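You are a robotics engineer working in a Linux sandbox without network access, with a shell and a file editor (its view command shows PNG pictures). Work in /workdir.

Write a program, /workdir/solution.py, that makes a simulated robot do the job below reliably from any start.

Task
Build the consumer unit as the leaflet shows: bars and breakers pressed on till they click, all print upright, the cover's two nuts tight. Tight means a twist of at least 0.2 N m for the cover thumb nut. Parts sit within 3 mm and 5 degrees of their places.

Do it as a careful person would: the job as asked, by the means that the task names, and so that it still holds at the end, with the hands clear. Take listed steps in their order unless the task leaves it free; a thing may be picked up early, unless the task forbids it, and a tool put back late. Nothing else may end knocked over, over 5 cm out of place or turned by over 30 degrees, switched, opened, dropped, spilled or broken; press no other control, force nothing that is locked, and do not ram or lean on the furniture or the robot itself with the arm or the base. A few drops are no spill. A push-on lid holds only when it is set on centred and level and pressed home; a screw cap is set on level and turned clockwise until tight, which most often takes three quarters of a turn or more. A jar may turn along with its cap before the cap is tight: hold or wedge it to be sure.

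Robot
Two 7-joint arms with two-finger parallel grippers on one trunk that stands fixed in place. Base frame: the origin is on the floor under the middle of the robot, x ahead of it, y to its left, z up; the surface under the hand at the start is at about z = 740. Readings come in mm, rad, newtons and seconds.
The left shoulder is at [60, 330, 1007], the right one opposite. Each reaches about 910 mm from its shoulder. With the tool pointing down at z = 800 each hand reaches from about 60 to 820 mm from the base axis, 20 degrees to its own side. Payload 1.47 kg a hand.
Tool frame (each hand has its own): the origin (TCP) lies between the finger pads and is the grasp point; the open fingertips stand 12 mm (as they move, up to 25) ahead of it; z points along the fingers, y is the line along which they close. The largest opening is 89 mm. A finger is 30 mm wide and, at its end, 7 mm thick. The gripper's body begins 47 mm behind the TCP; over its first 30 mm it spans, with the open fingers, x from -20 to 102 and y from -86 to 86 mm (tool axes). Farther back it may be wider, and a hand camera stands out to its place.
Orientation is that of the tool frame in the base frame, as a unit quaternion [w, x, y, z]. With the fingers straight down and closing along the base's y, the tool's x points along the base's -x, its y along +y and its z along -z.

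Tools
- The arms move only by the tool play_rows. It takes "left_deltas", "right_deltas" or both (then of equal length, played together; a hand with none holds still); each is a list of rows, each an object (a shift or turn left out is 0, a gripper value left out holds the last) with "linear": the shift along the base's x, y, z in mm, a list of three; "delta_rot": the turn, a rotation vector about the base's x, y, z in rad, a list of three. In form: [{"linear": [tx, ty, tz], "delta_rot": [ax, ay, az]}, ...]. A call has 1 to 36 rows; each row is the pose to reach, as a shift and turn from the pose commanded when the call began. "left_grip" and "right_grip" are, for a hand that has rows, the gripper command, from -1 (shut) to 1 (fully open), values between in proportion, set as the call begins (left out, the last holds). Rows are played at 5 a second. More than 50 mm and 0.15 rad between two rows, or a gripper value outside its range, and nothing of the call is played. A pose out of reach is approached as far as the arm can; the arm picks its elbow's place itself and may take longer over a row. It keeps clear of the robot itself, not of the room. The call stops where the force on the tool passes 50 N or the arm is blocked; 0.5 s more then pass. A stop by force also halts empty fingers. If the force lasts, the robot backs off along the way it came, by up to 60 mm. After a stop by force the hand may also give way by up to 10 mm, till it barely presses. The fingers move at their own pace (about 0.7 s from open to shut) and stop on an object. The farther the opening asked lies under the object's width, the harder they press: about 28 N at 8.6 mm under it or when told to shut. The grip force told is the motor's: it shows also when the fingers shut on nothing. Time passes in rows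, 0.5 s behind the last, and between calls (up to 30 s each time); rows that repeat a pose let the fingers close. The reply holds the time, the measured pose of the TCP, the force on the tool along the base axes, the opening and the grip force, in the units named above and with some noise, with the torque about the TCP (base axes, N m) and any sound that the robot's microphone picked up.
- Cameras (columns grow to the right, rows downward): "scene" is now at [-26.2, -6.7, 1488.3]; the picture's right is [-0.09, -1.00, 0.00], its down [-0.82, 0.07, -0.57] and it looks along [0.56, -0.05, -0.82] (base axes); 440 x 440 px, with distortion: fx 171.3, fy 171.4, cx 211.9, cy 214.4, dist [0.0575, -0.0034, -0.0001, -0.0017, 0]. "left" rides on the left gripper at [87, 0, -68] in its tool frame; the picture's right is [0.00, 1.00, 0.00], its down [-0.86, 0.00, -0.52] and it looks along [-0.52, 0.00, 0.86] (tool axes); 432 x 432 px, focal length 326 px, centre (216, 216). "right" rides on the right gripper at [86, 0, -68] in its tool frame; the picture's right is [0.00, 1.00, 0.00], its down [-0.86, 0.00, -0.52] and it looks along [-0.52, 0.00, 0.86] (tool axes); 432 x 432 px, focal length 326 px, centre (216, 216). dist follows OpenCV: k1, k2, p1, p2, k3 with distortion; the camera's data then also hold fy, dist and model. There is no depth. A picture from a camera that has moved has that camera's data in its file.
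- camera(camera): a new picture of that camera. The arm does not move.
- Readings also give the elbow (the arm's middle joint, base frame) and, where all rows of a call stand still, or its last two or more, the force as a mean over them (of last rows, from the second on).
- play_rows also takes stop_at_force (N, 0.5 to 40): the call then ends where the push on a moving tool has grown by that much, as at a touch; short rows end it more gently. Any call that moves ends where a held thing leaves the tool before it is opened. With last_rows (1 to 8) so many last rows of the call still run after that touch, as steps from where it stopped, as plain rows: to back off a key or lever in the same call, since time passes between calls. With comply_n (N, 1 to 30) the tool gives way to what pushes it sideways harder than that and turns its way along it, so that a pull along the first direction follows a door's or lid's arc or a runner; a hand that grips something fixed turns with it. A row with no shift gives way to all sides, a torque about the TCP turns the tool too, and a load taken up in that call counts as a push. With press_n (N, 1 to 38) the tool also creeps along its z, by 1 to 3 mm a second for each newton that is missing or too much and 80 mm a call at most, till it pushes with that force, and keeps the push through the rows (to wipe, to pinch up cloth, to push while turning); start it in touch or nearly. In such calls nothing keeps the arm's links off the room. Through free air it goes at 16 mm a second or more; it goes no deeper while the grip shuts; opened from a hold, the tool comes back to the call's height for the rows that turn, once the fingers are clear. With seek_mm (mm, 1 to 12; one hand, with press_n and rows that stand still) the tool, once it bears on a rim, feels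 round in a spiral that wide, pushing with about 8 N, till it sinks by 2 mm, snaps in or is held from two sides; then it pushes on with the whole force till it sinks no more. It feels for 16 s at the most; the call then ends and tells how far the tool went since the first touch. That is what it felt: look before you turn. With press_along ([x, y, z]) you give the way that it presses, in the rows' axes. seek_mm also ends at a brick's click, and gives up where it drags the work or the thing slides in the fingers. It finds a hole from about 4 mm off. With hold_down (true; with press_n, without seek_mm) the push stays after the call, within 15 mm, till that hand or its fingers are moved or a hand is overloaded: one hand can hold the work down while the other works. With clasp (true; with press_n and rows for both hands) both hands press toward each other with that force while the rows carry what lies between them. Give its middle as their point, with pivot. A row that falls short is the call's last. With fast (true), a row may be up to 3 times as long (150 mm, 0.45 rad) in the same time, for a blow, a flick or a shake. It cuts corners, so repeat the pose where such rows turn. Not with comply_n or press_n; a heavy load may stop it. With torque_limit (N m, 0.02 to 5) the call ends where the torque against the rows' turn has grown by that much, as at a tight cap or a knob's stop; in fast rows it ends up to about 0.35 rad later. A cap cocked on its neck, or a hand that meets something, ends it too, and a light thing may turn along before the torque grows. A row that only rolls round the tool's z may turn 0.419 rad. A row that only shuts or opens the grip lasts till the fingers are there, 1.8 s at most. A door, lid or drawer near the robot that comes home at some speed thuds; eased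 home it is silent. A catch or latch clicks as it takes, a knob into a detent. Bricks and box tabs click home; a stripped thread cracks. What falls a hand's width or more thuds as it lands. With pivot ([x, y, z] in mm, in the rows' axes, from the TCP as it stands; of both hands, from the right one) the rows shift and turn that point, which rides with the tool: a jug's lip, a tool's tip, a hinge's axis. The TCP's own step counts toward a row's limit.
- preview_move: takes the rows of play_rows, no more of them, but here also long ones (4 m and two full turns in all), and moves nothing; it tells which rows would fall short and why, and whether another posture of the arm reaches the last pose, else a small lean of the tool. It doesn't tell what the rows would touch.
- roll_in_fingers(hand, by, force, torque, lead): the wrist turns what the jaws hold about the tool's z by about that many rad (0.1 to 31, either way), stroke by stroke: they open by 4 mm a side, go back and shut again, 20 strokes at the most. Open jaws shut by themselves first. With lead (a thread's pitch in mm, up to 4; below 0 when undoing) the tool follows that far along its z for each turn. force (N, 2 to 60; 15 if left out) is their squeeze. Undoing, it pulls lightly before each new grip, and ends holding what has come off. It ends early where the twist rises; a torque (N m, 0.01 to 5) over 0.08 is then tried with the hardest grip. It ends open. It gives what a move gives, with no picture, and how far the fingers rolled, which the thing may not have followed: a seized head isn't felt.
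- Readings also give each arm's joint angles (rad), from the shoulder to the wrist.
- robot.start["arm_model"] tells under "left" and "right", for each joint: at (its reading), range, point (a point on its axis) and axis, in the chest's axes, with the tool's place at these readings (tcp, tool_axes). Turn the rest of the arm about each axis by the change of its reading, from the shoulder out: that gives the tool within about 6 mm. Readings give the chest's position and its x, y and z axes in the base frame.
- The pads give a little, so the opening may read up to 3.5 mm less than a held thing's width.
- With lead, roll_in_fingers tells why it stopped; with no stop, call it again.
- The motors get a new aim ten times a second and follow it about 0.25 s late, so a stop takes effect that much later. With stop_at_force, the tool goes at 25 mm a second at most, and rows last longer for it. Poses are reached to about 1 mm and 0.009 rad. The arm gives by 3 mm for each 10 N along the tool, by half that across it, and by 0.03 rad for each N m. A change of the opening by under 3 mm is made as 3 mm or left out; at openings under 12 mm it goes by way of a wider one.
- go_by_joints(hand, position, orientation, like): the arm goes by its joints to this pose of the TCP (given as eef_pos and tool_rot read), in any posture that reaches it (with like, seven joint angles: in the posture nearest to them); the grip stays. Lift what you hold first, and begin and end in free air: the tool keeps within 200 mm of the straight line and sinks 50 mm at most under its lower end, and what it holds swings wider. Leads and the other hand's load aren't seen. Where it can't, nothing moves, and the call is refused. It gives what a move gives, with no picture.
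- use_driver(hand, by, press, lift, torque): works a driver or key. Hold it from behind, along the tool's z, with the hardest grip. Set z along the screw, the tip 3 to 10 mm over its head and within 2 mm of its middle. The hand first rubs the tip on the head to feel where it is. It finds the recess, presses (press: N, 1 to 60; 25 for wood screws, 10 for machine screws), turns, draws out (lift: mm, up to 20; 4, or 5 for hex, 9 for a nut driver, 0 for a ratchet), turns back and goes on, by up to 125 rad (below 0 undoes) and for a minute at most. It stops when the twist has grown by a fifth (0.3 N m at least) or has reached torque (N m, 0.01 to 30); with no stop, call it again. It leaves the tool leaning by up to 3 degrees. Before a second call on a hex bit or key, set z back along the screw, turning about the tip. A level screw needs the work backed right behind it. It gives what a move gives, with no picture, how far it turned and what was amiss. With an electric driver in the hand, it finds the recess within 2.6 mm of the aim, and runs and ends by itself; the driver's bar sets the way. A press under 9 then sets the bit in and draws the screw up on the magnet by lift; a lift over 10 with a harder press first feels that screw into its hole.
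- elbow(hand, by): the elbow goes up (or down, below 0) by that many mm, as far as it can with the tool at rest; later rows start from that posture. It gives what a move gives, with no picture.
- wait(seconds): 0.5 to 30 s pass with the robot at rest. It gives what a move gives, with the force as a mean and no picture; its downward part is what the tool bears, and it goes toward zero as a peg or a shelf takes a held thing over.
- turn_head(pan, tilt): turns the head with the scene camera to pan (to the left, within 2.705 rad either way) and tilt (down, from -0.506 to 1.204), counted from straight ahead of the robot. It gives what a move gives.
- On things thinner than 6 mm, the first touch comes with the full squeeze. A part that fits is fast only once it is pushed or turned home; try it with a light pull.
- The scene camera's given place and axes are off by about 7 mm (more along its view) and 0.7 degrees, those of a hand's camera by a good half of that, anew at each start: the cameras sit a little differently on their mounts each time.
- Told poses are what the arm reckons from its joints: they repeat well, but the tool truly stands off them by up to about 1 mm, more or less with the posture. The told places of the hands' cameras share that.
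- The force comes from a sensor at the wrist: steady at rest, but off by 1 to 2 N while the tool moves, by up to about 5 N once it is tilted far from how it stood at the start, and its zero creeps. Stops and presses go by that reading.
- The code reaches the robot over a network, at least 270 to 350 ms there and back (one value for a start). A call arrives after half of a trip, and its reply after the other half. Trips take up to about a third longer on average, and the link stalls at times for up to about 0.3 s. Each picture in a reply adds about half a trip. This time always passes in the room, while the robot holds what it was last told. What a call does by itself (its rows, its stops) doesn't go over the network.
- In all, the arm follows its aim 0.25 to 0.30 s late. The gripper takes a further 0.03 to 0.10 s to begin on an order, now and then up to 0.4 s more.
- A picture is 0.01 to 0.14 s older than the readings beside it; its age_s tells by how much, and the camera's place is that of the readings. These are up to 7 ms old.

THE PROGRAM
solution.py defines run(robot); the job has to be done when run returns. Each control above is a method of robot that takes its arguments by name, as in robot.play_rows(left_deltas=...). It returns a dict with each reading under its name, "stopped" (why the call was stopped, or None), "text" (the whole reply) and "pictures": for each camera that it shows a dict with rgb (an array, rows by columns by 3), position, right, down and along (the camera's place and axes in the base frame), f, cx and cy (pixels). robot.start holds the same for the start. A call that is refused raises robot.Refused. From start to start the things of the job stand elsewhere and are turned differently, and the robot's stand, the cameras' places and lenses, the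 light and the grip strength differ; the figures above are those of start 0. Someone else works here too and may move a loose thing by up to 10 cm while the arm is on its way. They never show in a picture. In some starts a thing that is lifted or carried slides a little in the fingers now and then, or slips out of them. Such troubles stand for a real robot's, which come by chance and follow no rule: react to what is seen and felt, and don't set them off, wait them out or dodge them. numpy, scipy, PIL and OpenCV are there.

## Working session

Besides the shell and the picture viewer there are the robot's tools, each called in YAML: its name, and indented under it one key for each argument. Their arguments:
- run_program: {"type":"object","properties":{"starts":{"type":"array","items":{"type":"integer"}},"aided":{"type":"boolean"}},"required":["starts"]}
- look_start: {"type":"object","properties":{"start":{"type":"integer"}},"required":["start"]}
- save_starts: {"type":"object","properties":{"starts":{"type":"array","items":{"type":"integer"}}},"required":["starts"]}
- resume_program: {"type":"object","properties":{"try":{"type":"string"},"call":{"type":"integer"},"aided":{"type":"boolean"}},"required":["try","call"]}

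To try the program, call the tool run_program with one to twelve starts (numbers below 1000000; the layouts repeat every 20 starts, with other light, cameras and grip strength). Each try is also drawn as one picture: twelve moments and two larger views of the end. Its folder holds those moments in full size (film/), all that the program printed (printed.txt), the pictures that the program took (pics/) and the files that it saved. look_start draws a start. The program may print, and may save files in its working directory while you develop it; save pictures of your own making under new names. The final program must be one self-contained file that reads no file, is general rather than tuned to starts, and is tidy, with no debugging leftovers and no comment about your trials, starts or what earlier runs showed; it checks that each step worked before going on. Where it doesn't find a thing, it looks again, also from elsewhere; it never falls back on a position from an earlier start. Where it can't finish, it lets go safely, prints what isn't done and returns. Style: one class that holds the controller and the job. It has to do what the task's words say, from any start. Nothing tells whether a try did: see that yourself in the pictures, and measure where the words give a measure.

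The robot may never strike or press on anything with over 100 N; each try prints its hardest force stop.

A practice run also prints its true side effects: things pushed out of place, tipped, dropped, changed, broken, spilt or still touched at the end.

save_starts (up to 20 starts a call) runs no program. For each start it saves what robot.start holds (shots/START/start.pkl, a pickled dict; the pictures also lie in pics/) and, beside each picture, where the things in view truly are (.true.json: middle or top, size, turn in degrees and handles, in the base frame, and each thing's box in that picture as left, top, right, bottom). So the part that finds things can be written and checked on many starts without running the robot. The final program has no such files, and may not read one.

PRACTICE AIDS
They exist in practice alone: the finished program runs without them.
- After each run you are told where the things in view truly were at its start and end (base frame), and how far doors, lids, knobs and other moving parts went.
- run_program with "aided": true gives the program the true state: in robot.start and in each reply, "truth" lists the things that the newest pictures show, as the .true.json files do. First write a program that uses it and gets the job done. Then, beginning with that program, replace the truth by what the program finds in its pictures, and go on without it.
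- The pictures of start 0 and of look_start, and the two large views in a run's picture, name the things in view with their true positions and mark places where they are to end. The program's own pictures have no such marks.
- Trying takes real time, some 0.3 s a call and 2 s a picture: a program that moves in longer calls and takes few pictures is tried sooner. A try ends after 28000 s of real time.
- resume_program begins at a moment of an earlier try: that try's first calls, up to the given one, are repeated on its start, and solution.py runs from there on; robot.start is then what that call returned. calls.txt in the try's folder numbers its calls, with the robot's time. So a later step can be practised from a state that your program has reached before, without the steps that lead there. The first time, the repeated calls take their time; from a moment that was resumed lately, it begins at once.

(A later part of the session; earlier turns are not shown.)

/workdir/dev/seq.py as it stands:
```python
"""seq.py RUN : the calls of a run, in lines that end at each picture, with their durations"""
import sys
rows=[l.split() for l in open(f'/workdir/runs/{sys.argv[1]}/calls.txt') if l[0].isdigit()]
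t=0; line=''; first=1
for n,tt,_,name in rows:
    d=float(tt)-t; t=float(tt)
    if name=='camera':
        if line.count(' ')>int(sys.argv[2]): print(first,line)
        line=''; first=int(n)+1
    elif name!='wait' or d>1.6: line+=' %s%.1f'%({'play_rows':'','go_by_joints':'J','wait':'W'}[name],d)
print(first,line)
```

View /tmp/m.png

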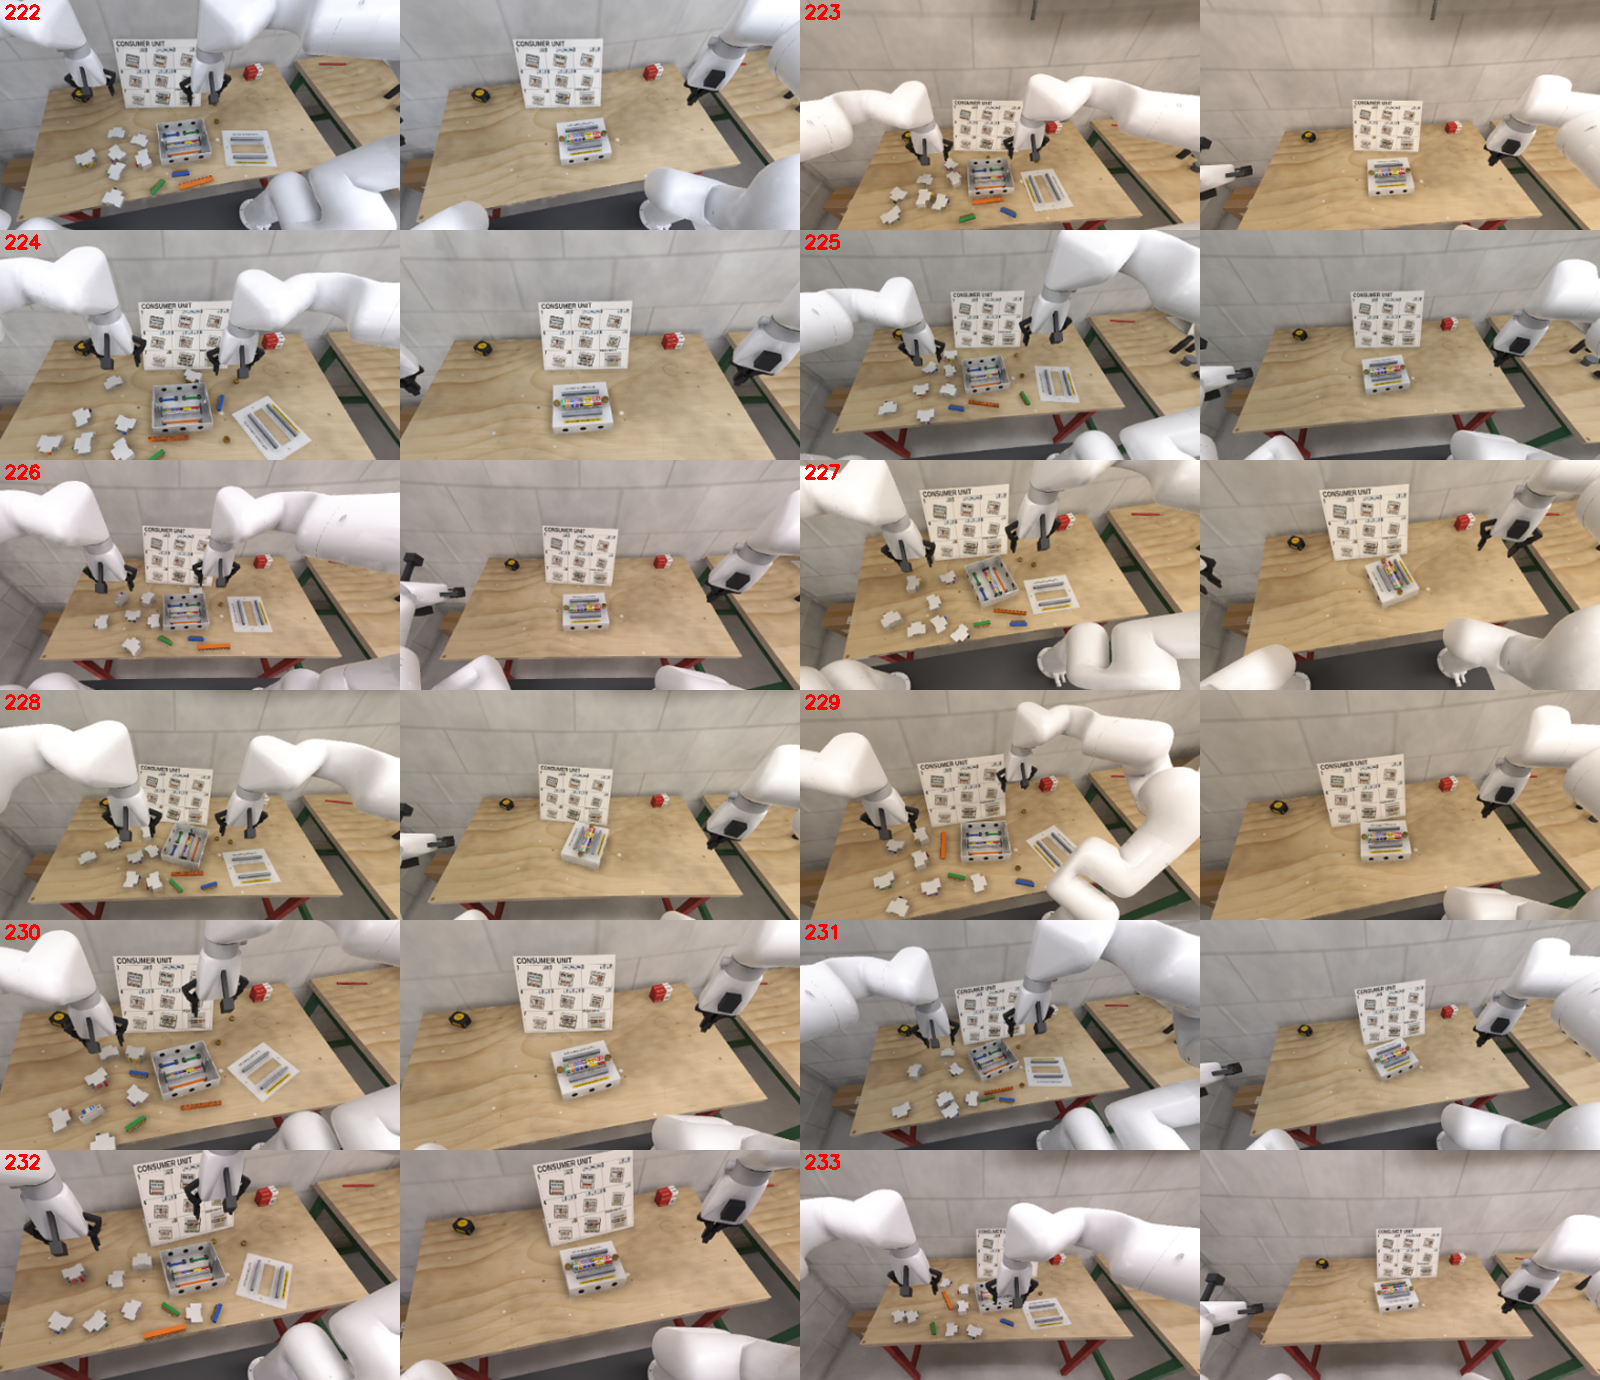

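```bash
cd /workdir && md5sum solution.py dev/final_v3.py && ls && ls tries 2>/dev/null | tail -20; wc -l src/*
```

```text
381eafa42f16c7ab489325709aa57029  solution.py
381eafa42f16c7ab489325709aa57029  dev/final_v3.py
__pycache__
dev
mk.sh
pics
runs
shots
solution.py
src
start0
v
   189 src/p1_geometry.py
   287 src/p2_models.py
   322 src/p3_motion.py
   268 src/p4_vision.py
   388 src/p5_search.py
   200 src/p6_plan.py
   414 src/p7_job.py
  2068 total
```

```bash
cd /workdir && grep -n "def " solution.py | head -200
```

```text
27:def dot(a, b):
31:def length(v):
35:def unit(v):
39:def turn(axis, angle):
46:def turn_vector(rotation):
50:def squared(matrix):
56:def rotate(rotation, v):
60:def frame(rotation=np.eye(3), position=(0, 0, 0)):
67:def shift(v):
71:def spin(axis, angle, about=(0, 0, 0)):
77:def place(pose, points):
81:def inverse(pose):
85:def apart(a, b, point=(0, 0, 0)):
90:def among(pose, points):
95:def leading(scored, point, distance, angle, count):
105:def angle_about(axis, p, q):
110:def angles_for(h, axis, p, value):
119:def box(x0, x1, y0, y1, z0, z1):
124:def beam(a, b, half_width, half_thickness, side=X, overhang=0.0):
134:def extent(boxes):
139:def lowest(boxes):
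143:def separation(a, b):
153:def clearance(movers, obstacles, cap=20.0):
171:def hidden(points, eye, boxes, skin=0.25):
211:def ring(centre, axis, radius, count=16):
217:def line(a, b, count):
223:def make_shape(parts, rests, step, marks=(), box_edges=True, **traits):
239:    def material_at(points):
243:    def spread(half):
247:    def inset(half):
285:def module_shape(width):
298:def terminal_shape():
306:def busbar_shape():
313:def nut_shape():
326:def cover_shape():
335:def base_shape(added=()):
362:def leaflet_shape():
376:def finger_tip(opening):
381:def finger_outline(opening):
392:def gripper_boxes(opening):
406:def make_grasps(shape):
411:    def grid(u, v, inset, spacing, most):
444:def subset(grasps, index):
509:    def __init__(self, robot):
538:    def read_arm(start, hand):
550:    def joint_motion(self, hand, joint, change):
553:    def forward(self, hand, postures):
562:    def postures(self, hand, tools):
585:    def strain(self, hand, postures):
594:    def bent_back(postures, tools):
598:    def reach(self, hand, tools, hovers=None):
624:    def tool(self, hand):
628:    def joints(self, hand):
631:    def width(self, hand):
634:    def force(self, hand):
637:    def shape(self, name):
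640:    def hand_boxes(self, hand):
647:    def arm_boxes(self, hand, postures):
651:    def solids(self, *without):
659:    def obstacles(self, *without):
670:    def command(self, control, **arguments):
679:    def nudge(self, hand, way, swing=(0, 0, 0), step=30.0, roll=0.12, delay=0, hold=0, **options):
687:    def glide(self, hand, goal, gain=1.0, **options):
692:    def settle(self, hand, goal, point=(0, 0, 0), within=0.35):
703:    def grip(hand, opening):
706:    def open_to(self, hand, opening):
709:    def grips(self, hand, grasp):
713:    def check_grips(self):
721:    def route(self, hand, goal):
726:        def room(postures):
729:        def clear(a, b):
754:    def swing(self, hand, goal, tool=None, splits=3):
775:    def travel(self, hand, posture, tool=None, make_way=True):
786:    def go_to(self, hand, tool, onward=None, make_way=True):
793:    def park(self, hand):
801:    def shoot(self, hand):
813:    def camera(self, shot):
816:    def project(self, shot, points):
822:    def in_sight(self, shot, points, solids):
832:    def sample(shot, pixels):
838:    def balanced(self, shot, colours):
842:    def likeness(self, colours, material):
852:    def find_edges(self, shot, points, ways, reach):
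873:    def edge_equations(self, shot, points, ways, reach):
883:    def solve(rows, offsets, weights, reach, prior, drift):
893:    def motion_rows(rates, points, axes, pivot):
898:    def nudged(pose, step, axes, pivot):
902:    def fit(self, shape, pose, shots, others, slack=ON_TABLE, axes=np.eye(3), reaches=(5, 3, 2)):
924:    def judge(self, shape, pose, shots, others, paints, skip=""):
960:    def overhead(self, shots, weights, area, height, cell):
982:    def view_weights(self, shot, solids, height=0.0):
997:    def lying(self, shape, rest, position=(0, 0), yaw=0.0, ground=0.0):
1004:    def laid_flat(self, shape, pose):
1010:    def template(self, shape, rest):
1012:        def some(mask, count):
1029:    def propose(self, shape, rest, paints, views, area, count, grounds=(0,)):
1038:        def response(level, key):
1046:        def mean(places, keys, yaw):
1071:    def view(eye, target, heading):
1077:    def survey(self):
1090:    def look_at(self, hand, target, distance, count, leans=(0.25, 0.55)):
1107:    def calibrate(self, shots):
1109:        def equations(shot, points, ways, reach, of_base):
1137:    def balance(self, shots):
1145:    def sighting(self, names, pose, shots, slack, reaches):
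1153:    def sightings(self, names, shots, views, area):
1163:    def note(self, name, pose):
1169:    def detect(self, names, shots, area, least=FAIR_FIT):
1196:    def detect_tumbled(self, name, shots, area):
1202:        def views(height, cell):
1205:        def gap(pose):
1229:    def explore(self):
1248:    def free_hand(self, target):
1255:    def look_for(self, name, point):
1273:    def follow_leads(self):
1283:    def search(self):
1302:    def others(self, name):
1307:    def measure(self, name, guesses, shots, slack):
1314:        def fitted(guess, slack=slack):
1323:    def faces_away(self, name, pose, shots):
1341:    def on_table(self, name):
1345:    def slack(self, name):
1348:    def review(self, shots, names, wanted=None):
1364:    def recheck(self, shot, wanted):
1372:    def near_seat(self, name, seat, shots):
1379:    def stands(self, name, seat, shots, fast=False):
1387:    def look_over(self):
1403:    def traced(self, shape, pose, shot):
1415:    def slid_poses(self, hand):
1422:    def track(self, hand):
1428:        def merit(pose):
1443:    def check_facing(self, held, pose, shot):
1448:    def mistook(held, half_turn):
1458:    def grasps(self, name):
1463:    def held_grasp(self, hand):
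1468:    def seats(self, name):
1474:    def over_seat(name, tools):
1478:    def stood_off(tools):
1482:    def finger_room(tools, widths, gap, obstacles, cap=5.0):
1490:    def hold_costs(self, name, grasps, pose, seating=False):
1504:    def with_reach(self, hand, grasps, pose, cost, hover):
1512:    def seat_costs(self, hand, name, grasps, before=0.0):
1520:    def plan_meeting(self, name, grips):
1544:    def plan_hand_over(self, giver, name, grasps, costs):
1564:    def laying_costs(self, name, grasps):
1578:    def blind(self, name, grasps):
1584:    def plan_pick(self, name):
1610:    def plan_drag(self, name):
1636:    def plan_put_down(self, hand):
1658:    def close_on(self, hand, name, grasp, pose, first_shot, slack):
1679:    def let_go(self, hand, gap=2.5):
1686:    def pick(self, name):
1720:    def drag(self, name):
1734:    def hand_over(self, giver, grasp, pose):
1754:    def put_down(self, hand):
1760:    def lower(self, hand):
1768:    def pass_on(self, hand):
1785:    def seat(self, hand, seat):
1791:        def goal(offset=0 * Z):
1794:        def look():
1799:        def height():
1829:    def lean(self, hand):
1835:    def push(self, hand, newtons, way=(0, 0, 0), **options):
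1839:    def wiggle(self, hand, newtons, reach, twist=0.0, pivot=(0, 0, 0)):
1846:    def press_till_click(self, hand, name, tool):
1866:    def inspect(self, hand, name):
1879:    def hover(self, choices, rise, name):
1892:    def press_home(self, name):
1914:    def fasten(self, name):
1926:    def count_as_done(self, name, done=True):
1933:    def tighten(self, name):
1942:        def stroke(angle, opening, way=(0, 0, 0), **options):
1949:        def twist():
1953:        def final_twist():
1987:    def feel(self, hand, tool):
1996:    def back_off(self):
2003:    def next_part(self):
2006:    def advance(self):
2025:    def recover(self, troubles):
2034:    def install(self):
2050:    def withdraw(self):
2057:    def build(self):
2067:def run(robot):
```

```bash
cd /workdir && sed -n 1780,2070p solution.py
```

```text
        else:
            self.put_down(hand)

    # ------------------------------------------------------------ building

    def seat(self, hand, seat):
        """Lowers the held part to its place, steered by pictures of it and the base, and leaves it there."""
        held = self.held[hand]
        name, shape = held.name, self.shape(held.name)
        entry, aside = shape.entry * Z, -3 * X * (name in MODULES)

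        def goal(offset=0 * Z):
            return self.poses["base"] @ shift(offset) @ seat @ inverse(held.pose)

        def look():
            self.recheck(self.track(hand), "base")
            if not np.isfinite(self.hold_costs(name, self.held_grasp(hand), self.poses["base"] @ seat, True)[0]):
                raise RuntimeError("it has slid too far in the fingers")

        def height():
            return self.tool(hand)[2, 3] - goal()[2, 3]

        self.go_to(hand, self.over_seat(name, goal(aside)), goal())
        look()
        self.settle(hand, self.over_seat(name, goal(aside)), held.pose[:3, 3], within=1.2)
        if self.glide(hand, goal(aside + entry), stop_at_force=7, step=5):
            raise RuntimeError("it met something on its way down")
        look()
        self.settle(hand, goal(entry), held.pose[:3, 3])
        self.clicked.discard(name)
        self.glide(hand, goal(-2 * Z), stop_at_force=4, step=3)
        newtons, low_enough = (10, 6.5) if name in BARS + MODULES else (4, 2.5)
        self.push(hand, newtons, comply_n=1.5)
        for reach in (1.2, 1.8, 2.6):
            if height() > low_enough:
                self.wiggle(hand, 4, reach, 1 / max(shape.radius, 80), self.tool(hand)[:3, :3] @ held.pose[:3, 3])
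                self.push(hand, newtons, comply_n=1.5)
        off = self.tool(hand)[:3, 3] - goal()[:3, 3]
        self.push(hand, 1, comply_n=1.5)
        if name in NUTS and off[2] < -3.5:   # upside down, it slides over the thread
            self.mistook(held, UPSIDE_DOWN)
        if off[2] > low_enough or length(off[:2]) > 3.2:
            raise RuntimeError("it does not go down to its place")
        if KINDS[name].shape == "double" and name not in self.clicked:
            self.lean(hand)
        self.let_go(hand)
        self.placed[name] = seat
        self.glide(hand, self.over_seat(name, self.tool(hand)), step=15)

    def lean(self, hand):
        """Leans a wide module on what stands beside it, since it would not keep its balance on the clip."""
        along, across = self.poses["base"][:3, :2].T
        foot = self.tool(hand)[:3, :3] @ self.held[hand].pose[:3, 3]
        self.push(hand, 1, 1.2 * along, swing=0.02 * across, comply_n=4, pivot=foot.tolist())

    def push(self, hand, newtons, way=(0, 0, 0), **options):
        """Presses straight down with a force while the tool shifts sideways."""
        return self.nudge(hand, way, step=0.7, hold=5, press_n=newtons, press_along=[0, 0, -1], **options)

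    def wiggle(self, hand, newtons, reach, twist=0.0, pivot=(0, 0, 0)):
        """Moves the tool to and fro while it presses down, so that a part goes in where it fits."""
        waves = reach * np.sin(np.outer(np.arange(1, 37) * np.pi / 18, (3, 4, 5)))
        rows = [{"linear": [x, y, 0], "delta_rot": [0, 0, twist * arc]} for x, y, arc in waves.tolist()]
        return self.command("play_rows", **{hand + "_deltas": rows}, press_n=newtons, press_along=[0, 0, -1],
                            pivot=[float(v) for v in pivot])

    def press_till_click(self, hand, name, tool):
        """Presses harder and harder, and steers against the arm's give so that the part stays upright."""
        at_rest, drift, steered = self.force(hand), np.zeros(3), np.zeros(3)
        self.glide(hand, shift(-2 * Z) @ tool, stop_at_force=4, step=3)
        for newtons in (6, 10, 14, 18, 22, 26, 30, 34, 38):
            miss = (tool[:3, 3] - self.tool(hand)[:3, 3] + GIVE * (self.force(hand) - at_rest)) * (1, 1, 0)
            drift += 0.4 * miss * (newtons > 6)
            steered += miss + drift
            stopped = self.push(hand, newtons, miss + drift)
            if stopped or name in self.clicked:
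                break
        for reach in (1.2, 2.2):
            if not stopped and name not in self.clicked:
                stopped = self.wiggle(hand, newtons, reach)
        if not stopped and name not in self.clicked:
            stopped = self.nudge(hand, 0.15 * steered - 4 * Z, step=0.5, hold=2)
        for share in (2 / 3, 1 / 3, 0.05):
            if not stopped:
                stopped = self.push(hand, max(share * newtons, 1), -steered / 3)

    def inspect(self, hand, name):
        """Raises unless a part is seen to stand in its place."""
        shot = self.shoot(hand)
        self.recheck(shot, "base")
        if not self.stands(name, self.placed[name], [shot], fast=name in self.clicked and name in BARS + MODULES):
            self.clicked.discard(name)
            pose, score = self.near_seat(name, self.placed.pop(name), [shot])
            if score > CLEAR_FIT:
                self.poses[name] = pose
            else:
                self.lost[name] = pose[:3, 3]
            raise RuntimeError("it does not stand in its place")

    def hover(self, choices, rise, name):
        """Takes a hand over the handiest of some series of tool poses at a part, given in the base's frame."""
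        plans = []
        for hand, (index, tools) in itertools.product(HANDS, enumerate(self.poses["base"] @ choices)):
            cost, postures = self.reach(hand, tools, shift(rise * Z) @ tools)
            room = clearance(tools[:, None] @ gripper_boxes(NUT_WIDTH + 6), self.obstacles("base", name)).min()
            lean = 1 + tools[0, 2, 2]
            plans.append((cost.mean() + 2 * np.ptp(postures[:, 6]) + 80 * lean + 100 * (room < 3), hand, index))
        _, hand, index = min(plans)
        tool = self.poses["base"] @ choices[index, 0]
        self.go_to(hand, shift(rise * Z) @ tool, tool)
        return hand, index

    def press_home(self, name):
        """Presses on a part with the shut fingers, beside its toggle, till it clicks."""
        top = KINDS[name].seat + ((0, 3, 62) if name in MODULES else (0, 0, 27))
        upright = frame(turn(Z, [0, np.pi]) @ turn(X, np.pi), top + finger_tip(0) * Z)
        leans = [spin(axis, lean, top) for axis in [X] + [Y] * (name in BARS) for lean in (-0.25, -0.12, 0.12, 0.25)]
        presses = np.concatenate([upright] + [lean @ upright for lean in leans])
        rise = max(CARRY_HEIGHT - top[2], 45)
        hand, index = self.hover(presses[:, None], rise, name)
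        self.open_to(hand, 50)
        self.inspect(hand, name)
        if name not in self.clicked:
            tool = self.poses["base"] @ presses[index]
            self.open_to(hand, 0)
            self.settle(hand, shift(20 * Z) @ tool, within=0.8)
            self.press_till_click(hand, name, tool)
            self.nudge(hand, rise * Z, step=15)
            self.open_to(hand, 50)
            self.inspect(hand, name)
        if name not in self.clicked:
            self.poses[name] = self.poses["base"] @ self.placed.pop(name)
            raise RuntimeError("it does not click")

    def fasten(self, name):
        """Makes a part fast that stands in its place."""
        if name in NUTS:
            self.tighten(name)
        elif name == "cover":
            self.inspect(min(HANDS, key=lambda hand: apart(self.tool(hand), self.poses["base"])[0]), name)
        else:
            self.press_home(name)
        del self.placed[name]
        self.count_as_done(name)
        self.missed, self.drawn_to, self.unsure = [], [], name == MODULES[-1]

    def count_as_done(self, name, done=True):
        """Adds a part to the base's model, or takes it out again."""
        self.done = [part for part in PARTS if (done if part == name else part in self.done)]
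        self.shapes["base"] = base_shape([
            (KINDS[part].paint if material == "paint" else material, shift(KINDS[part].seat) @ b)
            for part in self.done if part not in NUTS for material, b in self.shape(part).parts])

    def tighten(self, name):
        """Turns a nut down its stud in short strokes, with the fingers set off to clear the modules."""
        stud = KINDS[name].seat * (1, 1, 0) + (RIM + 9.5 + finger_tip(NUT_WIDTH)) * Z
        holds = frame(turn(Z, [0, np.pi]) @ turn(X, np.pi), stud + 10 * np.sign(stud[0]) * X)
        hand, index = self.hover(spin(Z, [0, STROKE / 2, -STROKE / 2], stud) @ holds[:, None], 50, name)
        self.open_to(hand, NUT_WIDTH + 5)
        self.inspect(hand, name)
        middle, axis = self.poses["base"] @ holds[index], place(inverse(holds[index]), stud)

        def stroke(angle, opening, way=(0, 0, 0), **options):
            """Sets the fingers, then turns about the stud to an angle from the middle."""
            now = self.tool(hand)[:3, :3]
            swing = (angle + angle_about(Z, now[:, 1], middle[:3, 1])) * Z
            return self.nudge(hand, way, swing, delay=3, pivot=(now @ axis).tolist(),
                              **self.grip(hand, opening), **options)

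        def twist():
            lever = self.tool(hand)[:3, :3] @ axis / 1000
            return self.state[hand + "_wrist_torque"][2] - np.cross(lever, self.force(hand))[2]

        def final_twist():
            """Turns on in small steps, and gives the most twist that the nut holds at rest."""
            slack, most = twist(), 0.0
            for angle in STROKE / 2 - 0.04 * np.arange(1, 20):
                stroke(angle, 0, hold=2)
                if self.width(hand) < NUT_WIDTH / 2:
                    return 0.0
                most = max(most, twist() - slack)
                if most > 1.2 * TIGHT:
                    break
            return most

        self.settle(hand, shift(50 * Z) @ middle, within=0.8)
        if self.glide(hand, middle, stop_at_force=7, step=5):
            raise RuntimeError("the fingers met something")
        snug, held, back = False, 0.0, np.zeros(3)
        for _ in range(45):
            stroke(STROKE / 2, NUT_WIDTH + 5, back, fast=True, roll=0.35)
            back = 0.3 * place(middle - self.tool(hand), axis)   # keeps the hand from wandering off the nut
            if snug:
                held, snug = final_twist(), False
            else:
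                snug = bool(stroke(-STROKE / 2, 0, -0.8 * Z, torque_limit=0.8 * TIGHT, roll=0.14))
                back += 0.8 * Z * (not snug)
            if held > TIGHT or self.width(hand) < NUT_WIDTH / 2:
                break
        stroke(0, NUT_WIDTH + 5)
        self.nudge(hand, 30 * Z, step=15)
        lift = finger_tip(0) - finger_tip(NUT_WIDTH) + 6.5
        top = self.feel(hand, self.poses["base"] @ shift(lift * Z) @ holds[index])
        if held <= TIGHT or top > self.table + RIM + 3 + NUT_HEIGHT + 1.5:
            raise RuntimeError("it does not turn down tight")
        print(f"The {name} is tight at {held:.2f} N m.")

    def feel(self, hand, tool):
        """The height at which the shut fingers touch something on their way down to a pose."""
        start = self.tool(hand)
        self.open_to(hand, 0)
        self.glide(hand, tool, stop_at_force=4, step=3)
        height = self.tool(hand)[2, 3] - finger_tip(0)
        self.glide(hand, shift(20 * Z) @ start, step=15)
        return height

    def back_off(self):
        """Lifts the hands clear of the things on the table."""
        for hand in HANDS:
            rise = self.table + CARRY_HEIGHT - lowest(self.tool(hand) @ self.hand_boxes(hand))
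            if rise > 10:
                self.nudge(hand, rise * Z, step=15)

    def next_part(self):
        return next((name for name in PARTS if name not in self.done), None)

    def advance(self):
        """Takes the next step of the job."""
        name = self.next_part()
        if not self.calibrated:
            return self.explore()
        for needed in ["base"] + [name] * (not self.held and name not in self.placed):
            if needed not in self.poses:
                self.lost.setdefault(needed, None)
        if self.lost:
            self.search()
        elif self.held:
            self.pass_on(next(iter(self.held)))
        elif self.unsure:
            self.look_over()
        elif name in self.placed:
            self.fasten(name)
        else:
            self.pick(name)

    def recover(self, troubles):
        """Gets clear after a step has failed; after several, everything is to be looked over."""
        if len(self.held) == 2:
            self.let_go(next(iter(self.held)), gap=5)
        for held in self.held.values():
            held.doubts += 1
        self.unsure = troubles % 3 == 0 or self.unsure and bool(self.held)
        self.back_off()

    def install(self):
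        """Works on the next part till it is fast; gives what went wrong if it cannot."""
        name, troubles = self.next_part(), []
        for _ in range(60):
            try:
                self.advance()
            except Exception as trouble:
                troubles.append(str(trouble))
                    self.recover(len(troubles))
            if name in self.done:
                return None
            if len(troubles) > 12 or sum("not found" in trouble for trouble in troubles) > 2:
                return troubles[-1]
        return "no attempt has brought it to its place"

    def withdraw(self):
        """Lays down whatever is still held and takes both hands away."""
        for step, hand in itertools.product((self.put_down, self.lower, self.park), HANDS):
            with contextlib.suppress(RuntimeError, self.robot.Refused):
                if hand in self.held or step == self.park:
                    step(hand)

    def build(self):
        trouble = None
        while self.next_part() and not trouble:
            trouble = self.install()
        self.withdraw()
        if trouble:
            left = ", ".join(name for name in PARTS if name not in self.done)
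            print(f"Stopped at the {self.next_part()}: {trouble}. Not done: {left}.")


def run(robot):
    Builder(robot).build()
```

```bash
cd /workdir && ls runs | tail -16; ls runs/047_start227 | head -20; sed -n 975,1030p runs/047_start227/calls.txt | cut -c1-220
```

```text
044_start216
045_start216
046_start204
046_start216
047_start222
047_start223
047_start224
047_start225
047_start226
047_start227
047_start228
047_start229
047_start230
047_start231
047_start232
047_start233
calls.txt
film
film.png
pics
printed.txt
solution.py
975 1871.2 s play_rows
976 1872.8 s play_rows
977 1874.1 s wait
978 1874.5 s camera
979 1879.4 s play_rows
980 1880.8 s wait
981 1881.2 s camera
982 1884.3 s go_by_joints
983 1885.7 s wait
984 1886.1 s camera
985 1888.0 s play_rows
986 1890.3 s play_rows
987 1891.7 s wait
988 1892.0 s camera
989 1894.0 s play_rows
990 1895.3 s play_rows
991 1896.7 s play_rows
992 1898.0 s play_rows
993 1899.2 s play_rows
994 1900.7 s play_rows
995 1902.8 s play_rows
996 1910.8 s play_rows
997 1912.9 s play_rows
998 1921.0 s play_rows
999 1923.2 s play_rows
1000 1925.3 s play_rows
1001 1926.6 s play_rows
1002 1928.2 s play_rows
1003 1930.6 s go_by_joints
1004 1931.7 s play_rows
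1005 1933.1 s wait
1006 1933.5 s camera
1007 1936.9 s play_rows
1008 1938.8 s play_rows
1009 1942.7 s play_rows
1010 1945.2 s play_rows
1011 1949.0 s play_rows
1012 1951.5 s play_rows
1013 1955.2 s play_rows
1014 1957.7 s play_rows
1015 1961.4 s play_rows
1016 1963.9 s play_rows
1017 1967.8 s play_rows
1018 1970.3 s play_rows
1019 1974.0 s play_rows
1020 1976.6 s play_rows
1021 1980.3 s play_rows
1022 1983.2 s play_rows
1023 1986.9 s play_rows
1024 1989.4 s play_rows
1025 1993.1 s play_rows
1026 1995.6 s play_rows
1027 1999.3 s play_rows
1028 2002.0 s play_rows
1029 2005.7 s play_rows
1030 2008.2 s play_rows
```

```bash
cd /workdir && python dev/seq.py 047 227 2>&1 | tail -40 | cut -c1-260; cat dev/sheet.py; ls runs/047_start227/pics/*.png | wc -l; ls runs/047_start227/pics/*.png | tail -70 | xargs -n1 basename | tr '\n' ' '
```

```text
Traceback (most recent call last):
  File "/workdir/dev/seq.py", line 3, in <module>
    rows=[l.split() for l in open(f'/workdir/runs/{sys.argv[1]}/calls.txt') if l[0].isdigit()]
                             ~~~~^^^^^^^^^^^^^^^^^^^^^^^^^^^^^^^^^^^^^^^^^^
FileNotFoundError: [Errno 2] No such file or directory: '/workdir/runs/047/calls.txt'
"""sheet.py RUNDIR first last [size] : contact sheet of a run's own pictures -> /tmp/m.png"""
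import sys,os,re,cv2,numpy as np
d='/workdir/runs/'+sys.argv[1]+'/pics'; a,b=int(sys.argv[2]),int(sys.argv[3]); s=int(sys.argv[4]) if len(sys.argv)>4 else 260
fs=sorted([f for f in os.listdir(d) if f.endswith('png') and a<=int(f.split('_')[0])<=b],key=lambda f:int(f.split('_')[0]))
ims=[]
for f in fs:
    im=cv2.resize(cv2.imread(d+'/'+f),(s,s),interpolation=cv2.INTER_AREA if s<432 else cv2.INTER_CUBIC); cv2.putText(im,f[:-4],(3,14),0,0.5,(0,0,255),1); ims.append(im)
n=1600//s
while len(ims)%n: ims.append(np.zeros_like(ims[0]))
cv2.imwrite('/tmp/m.png',np.vstack([np.hstack(ims[i:i+n]) for i in range(0,len(ims),n)]))
253
533_left.png 548_left.png 560_left.png 566_right.png 571_right.png 574_right.png 578_right.png 581_left.png 586_left.png 590_left.png 595_left.png 598_left.png 612_left.png 628_left.png 634_right.png 639_right.png 642_right.png 646_right.png 649_left.png 655_left.png 659_left.png 663_left.png 666_left.png 680_left.png 696_left.png 702_right.png 707_right.png 710_right.png 714_right.png 717_left.png 723_left.png 727_left.png 731_left.png 734_left.png 746_left.png 752_right.png 758_right.png 761_right.png 765_right.png 768_left.png 773_left.png 777_left.png 784_left.png 787_left.png 802_left.png 819_left.png 823_left.png 826_left.png 829_left.png 832_left.png 837_right.png 840_right.png 843_right.png 846_right.png 850_right.png 853_right.png 857_right.png 861_right.png 866_right.png 869_right.png 872_right.png 877_right.png 889_right.png 893_right.png 898_right.png 901_right.png 904_right.png 907_right.png 921_right.png 996_right.png 
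```

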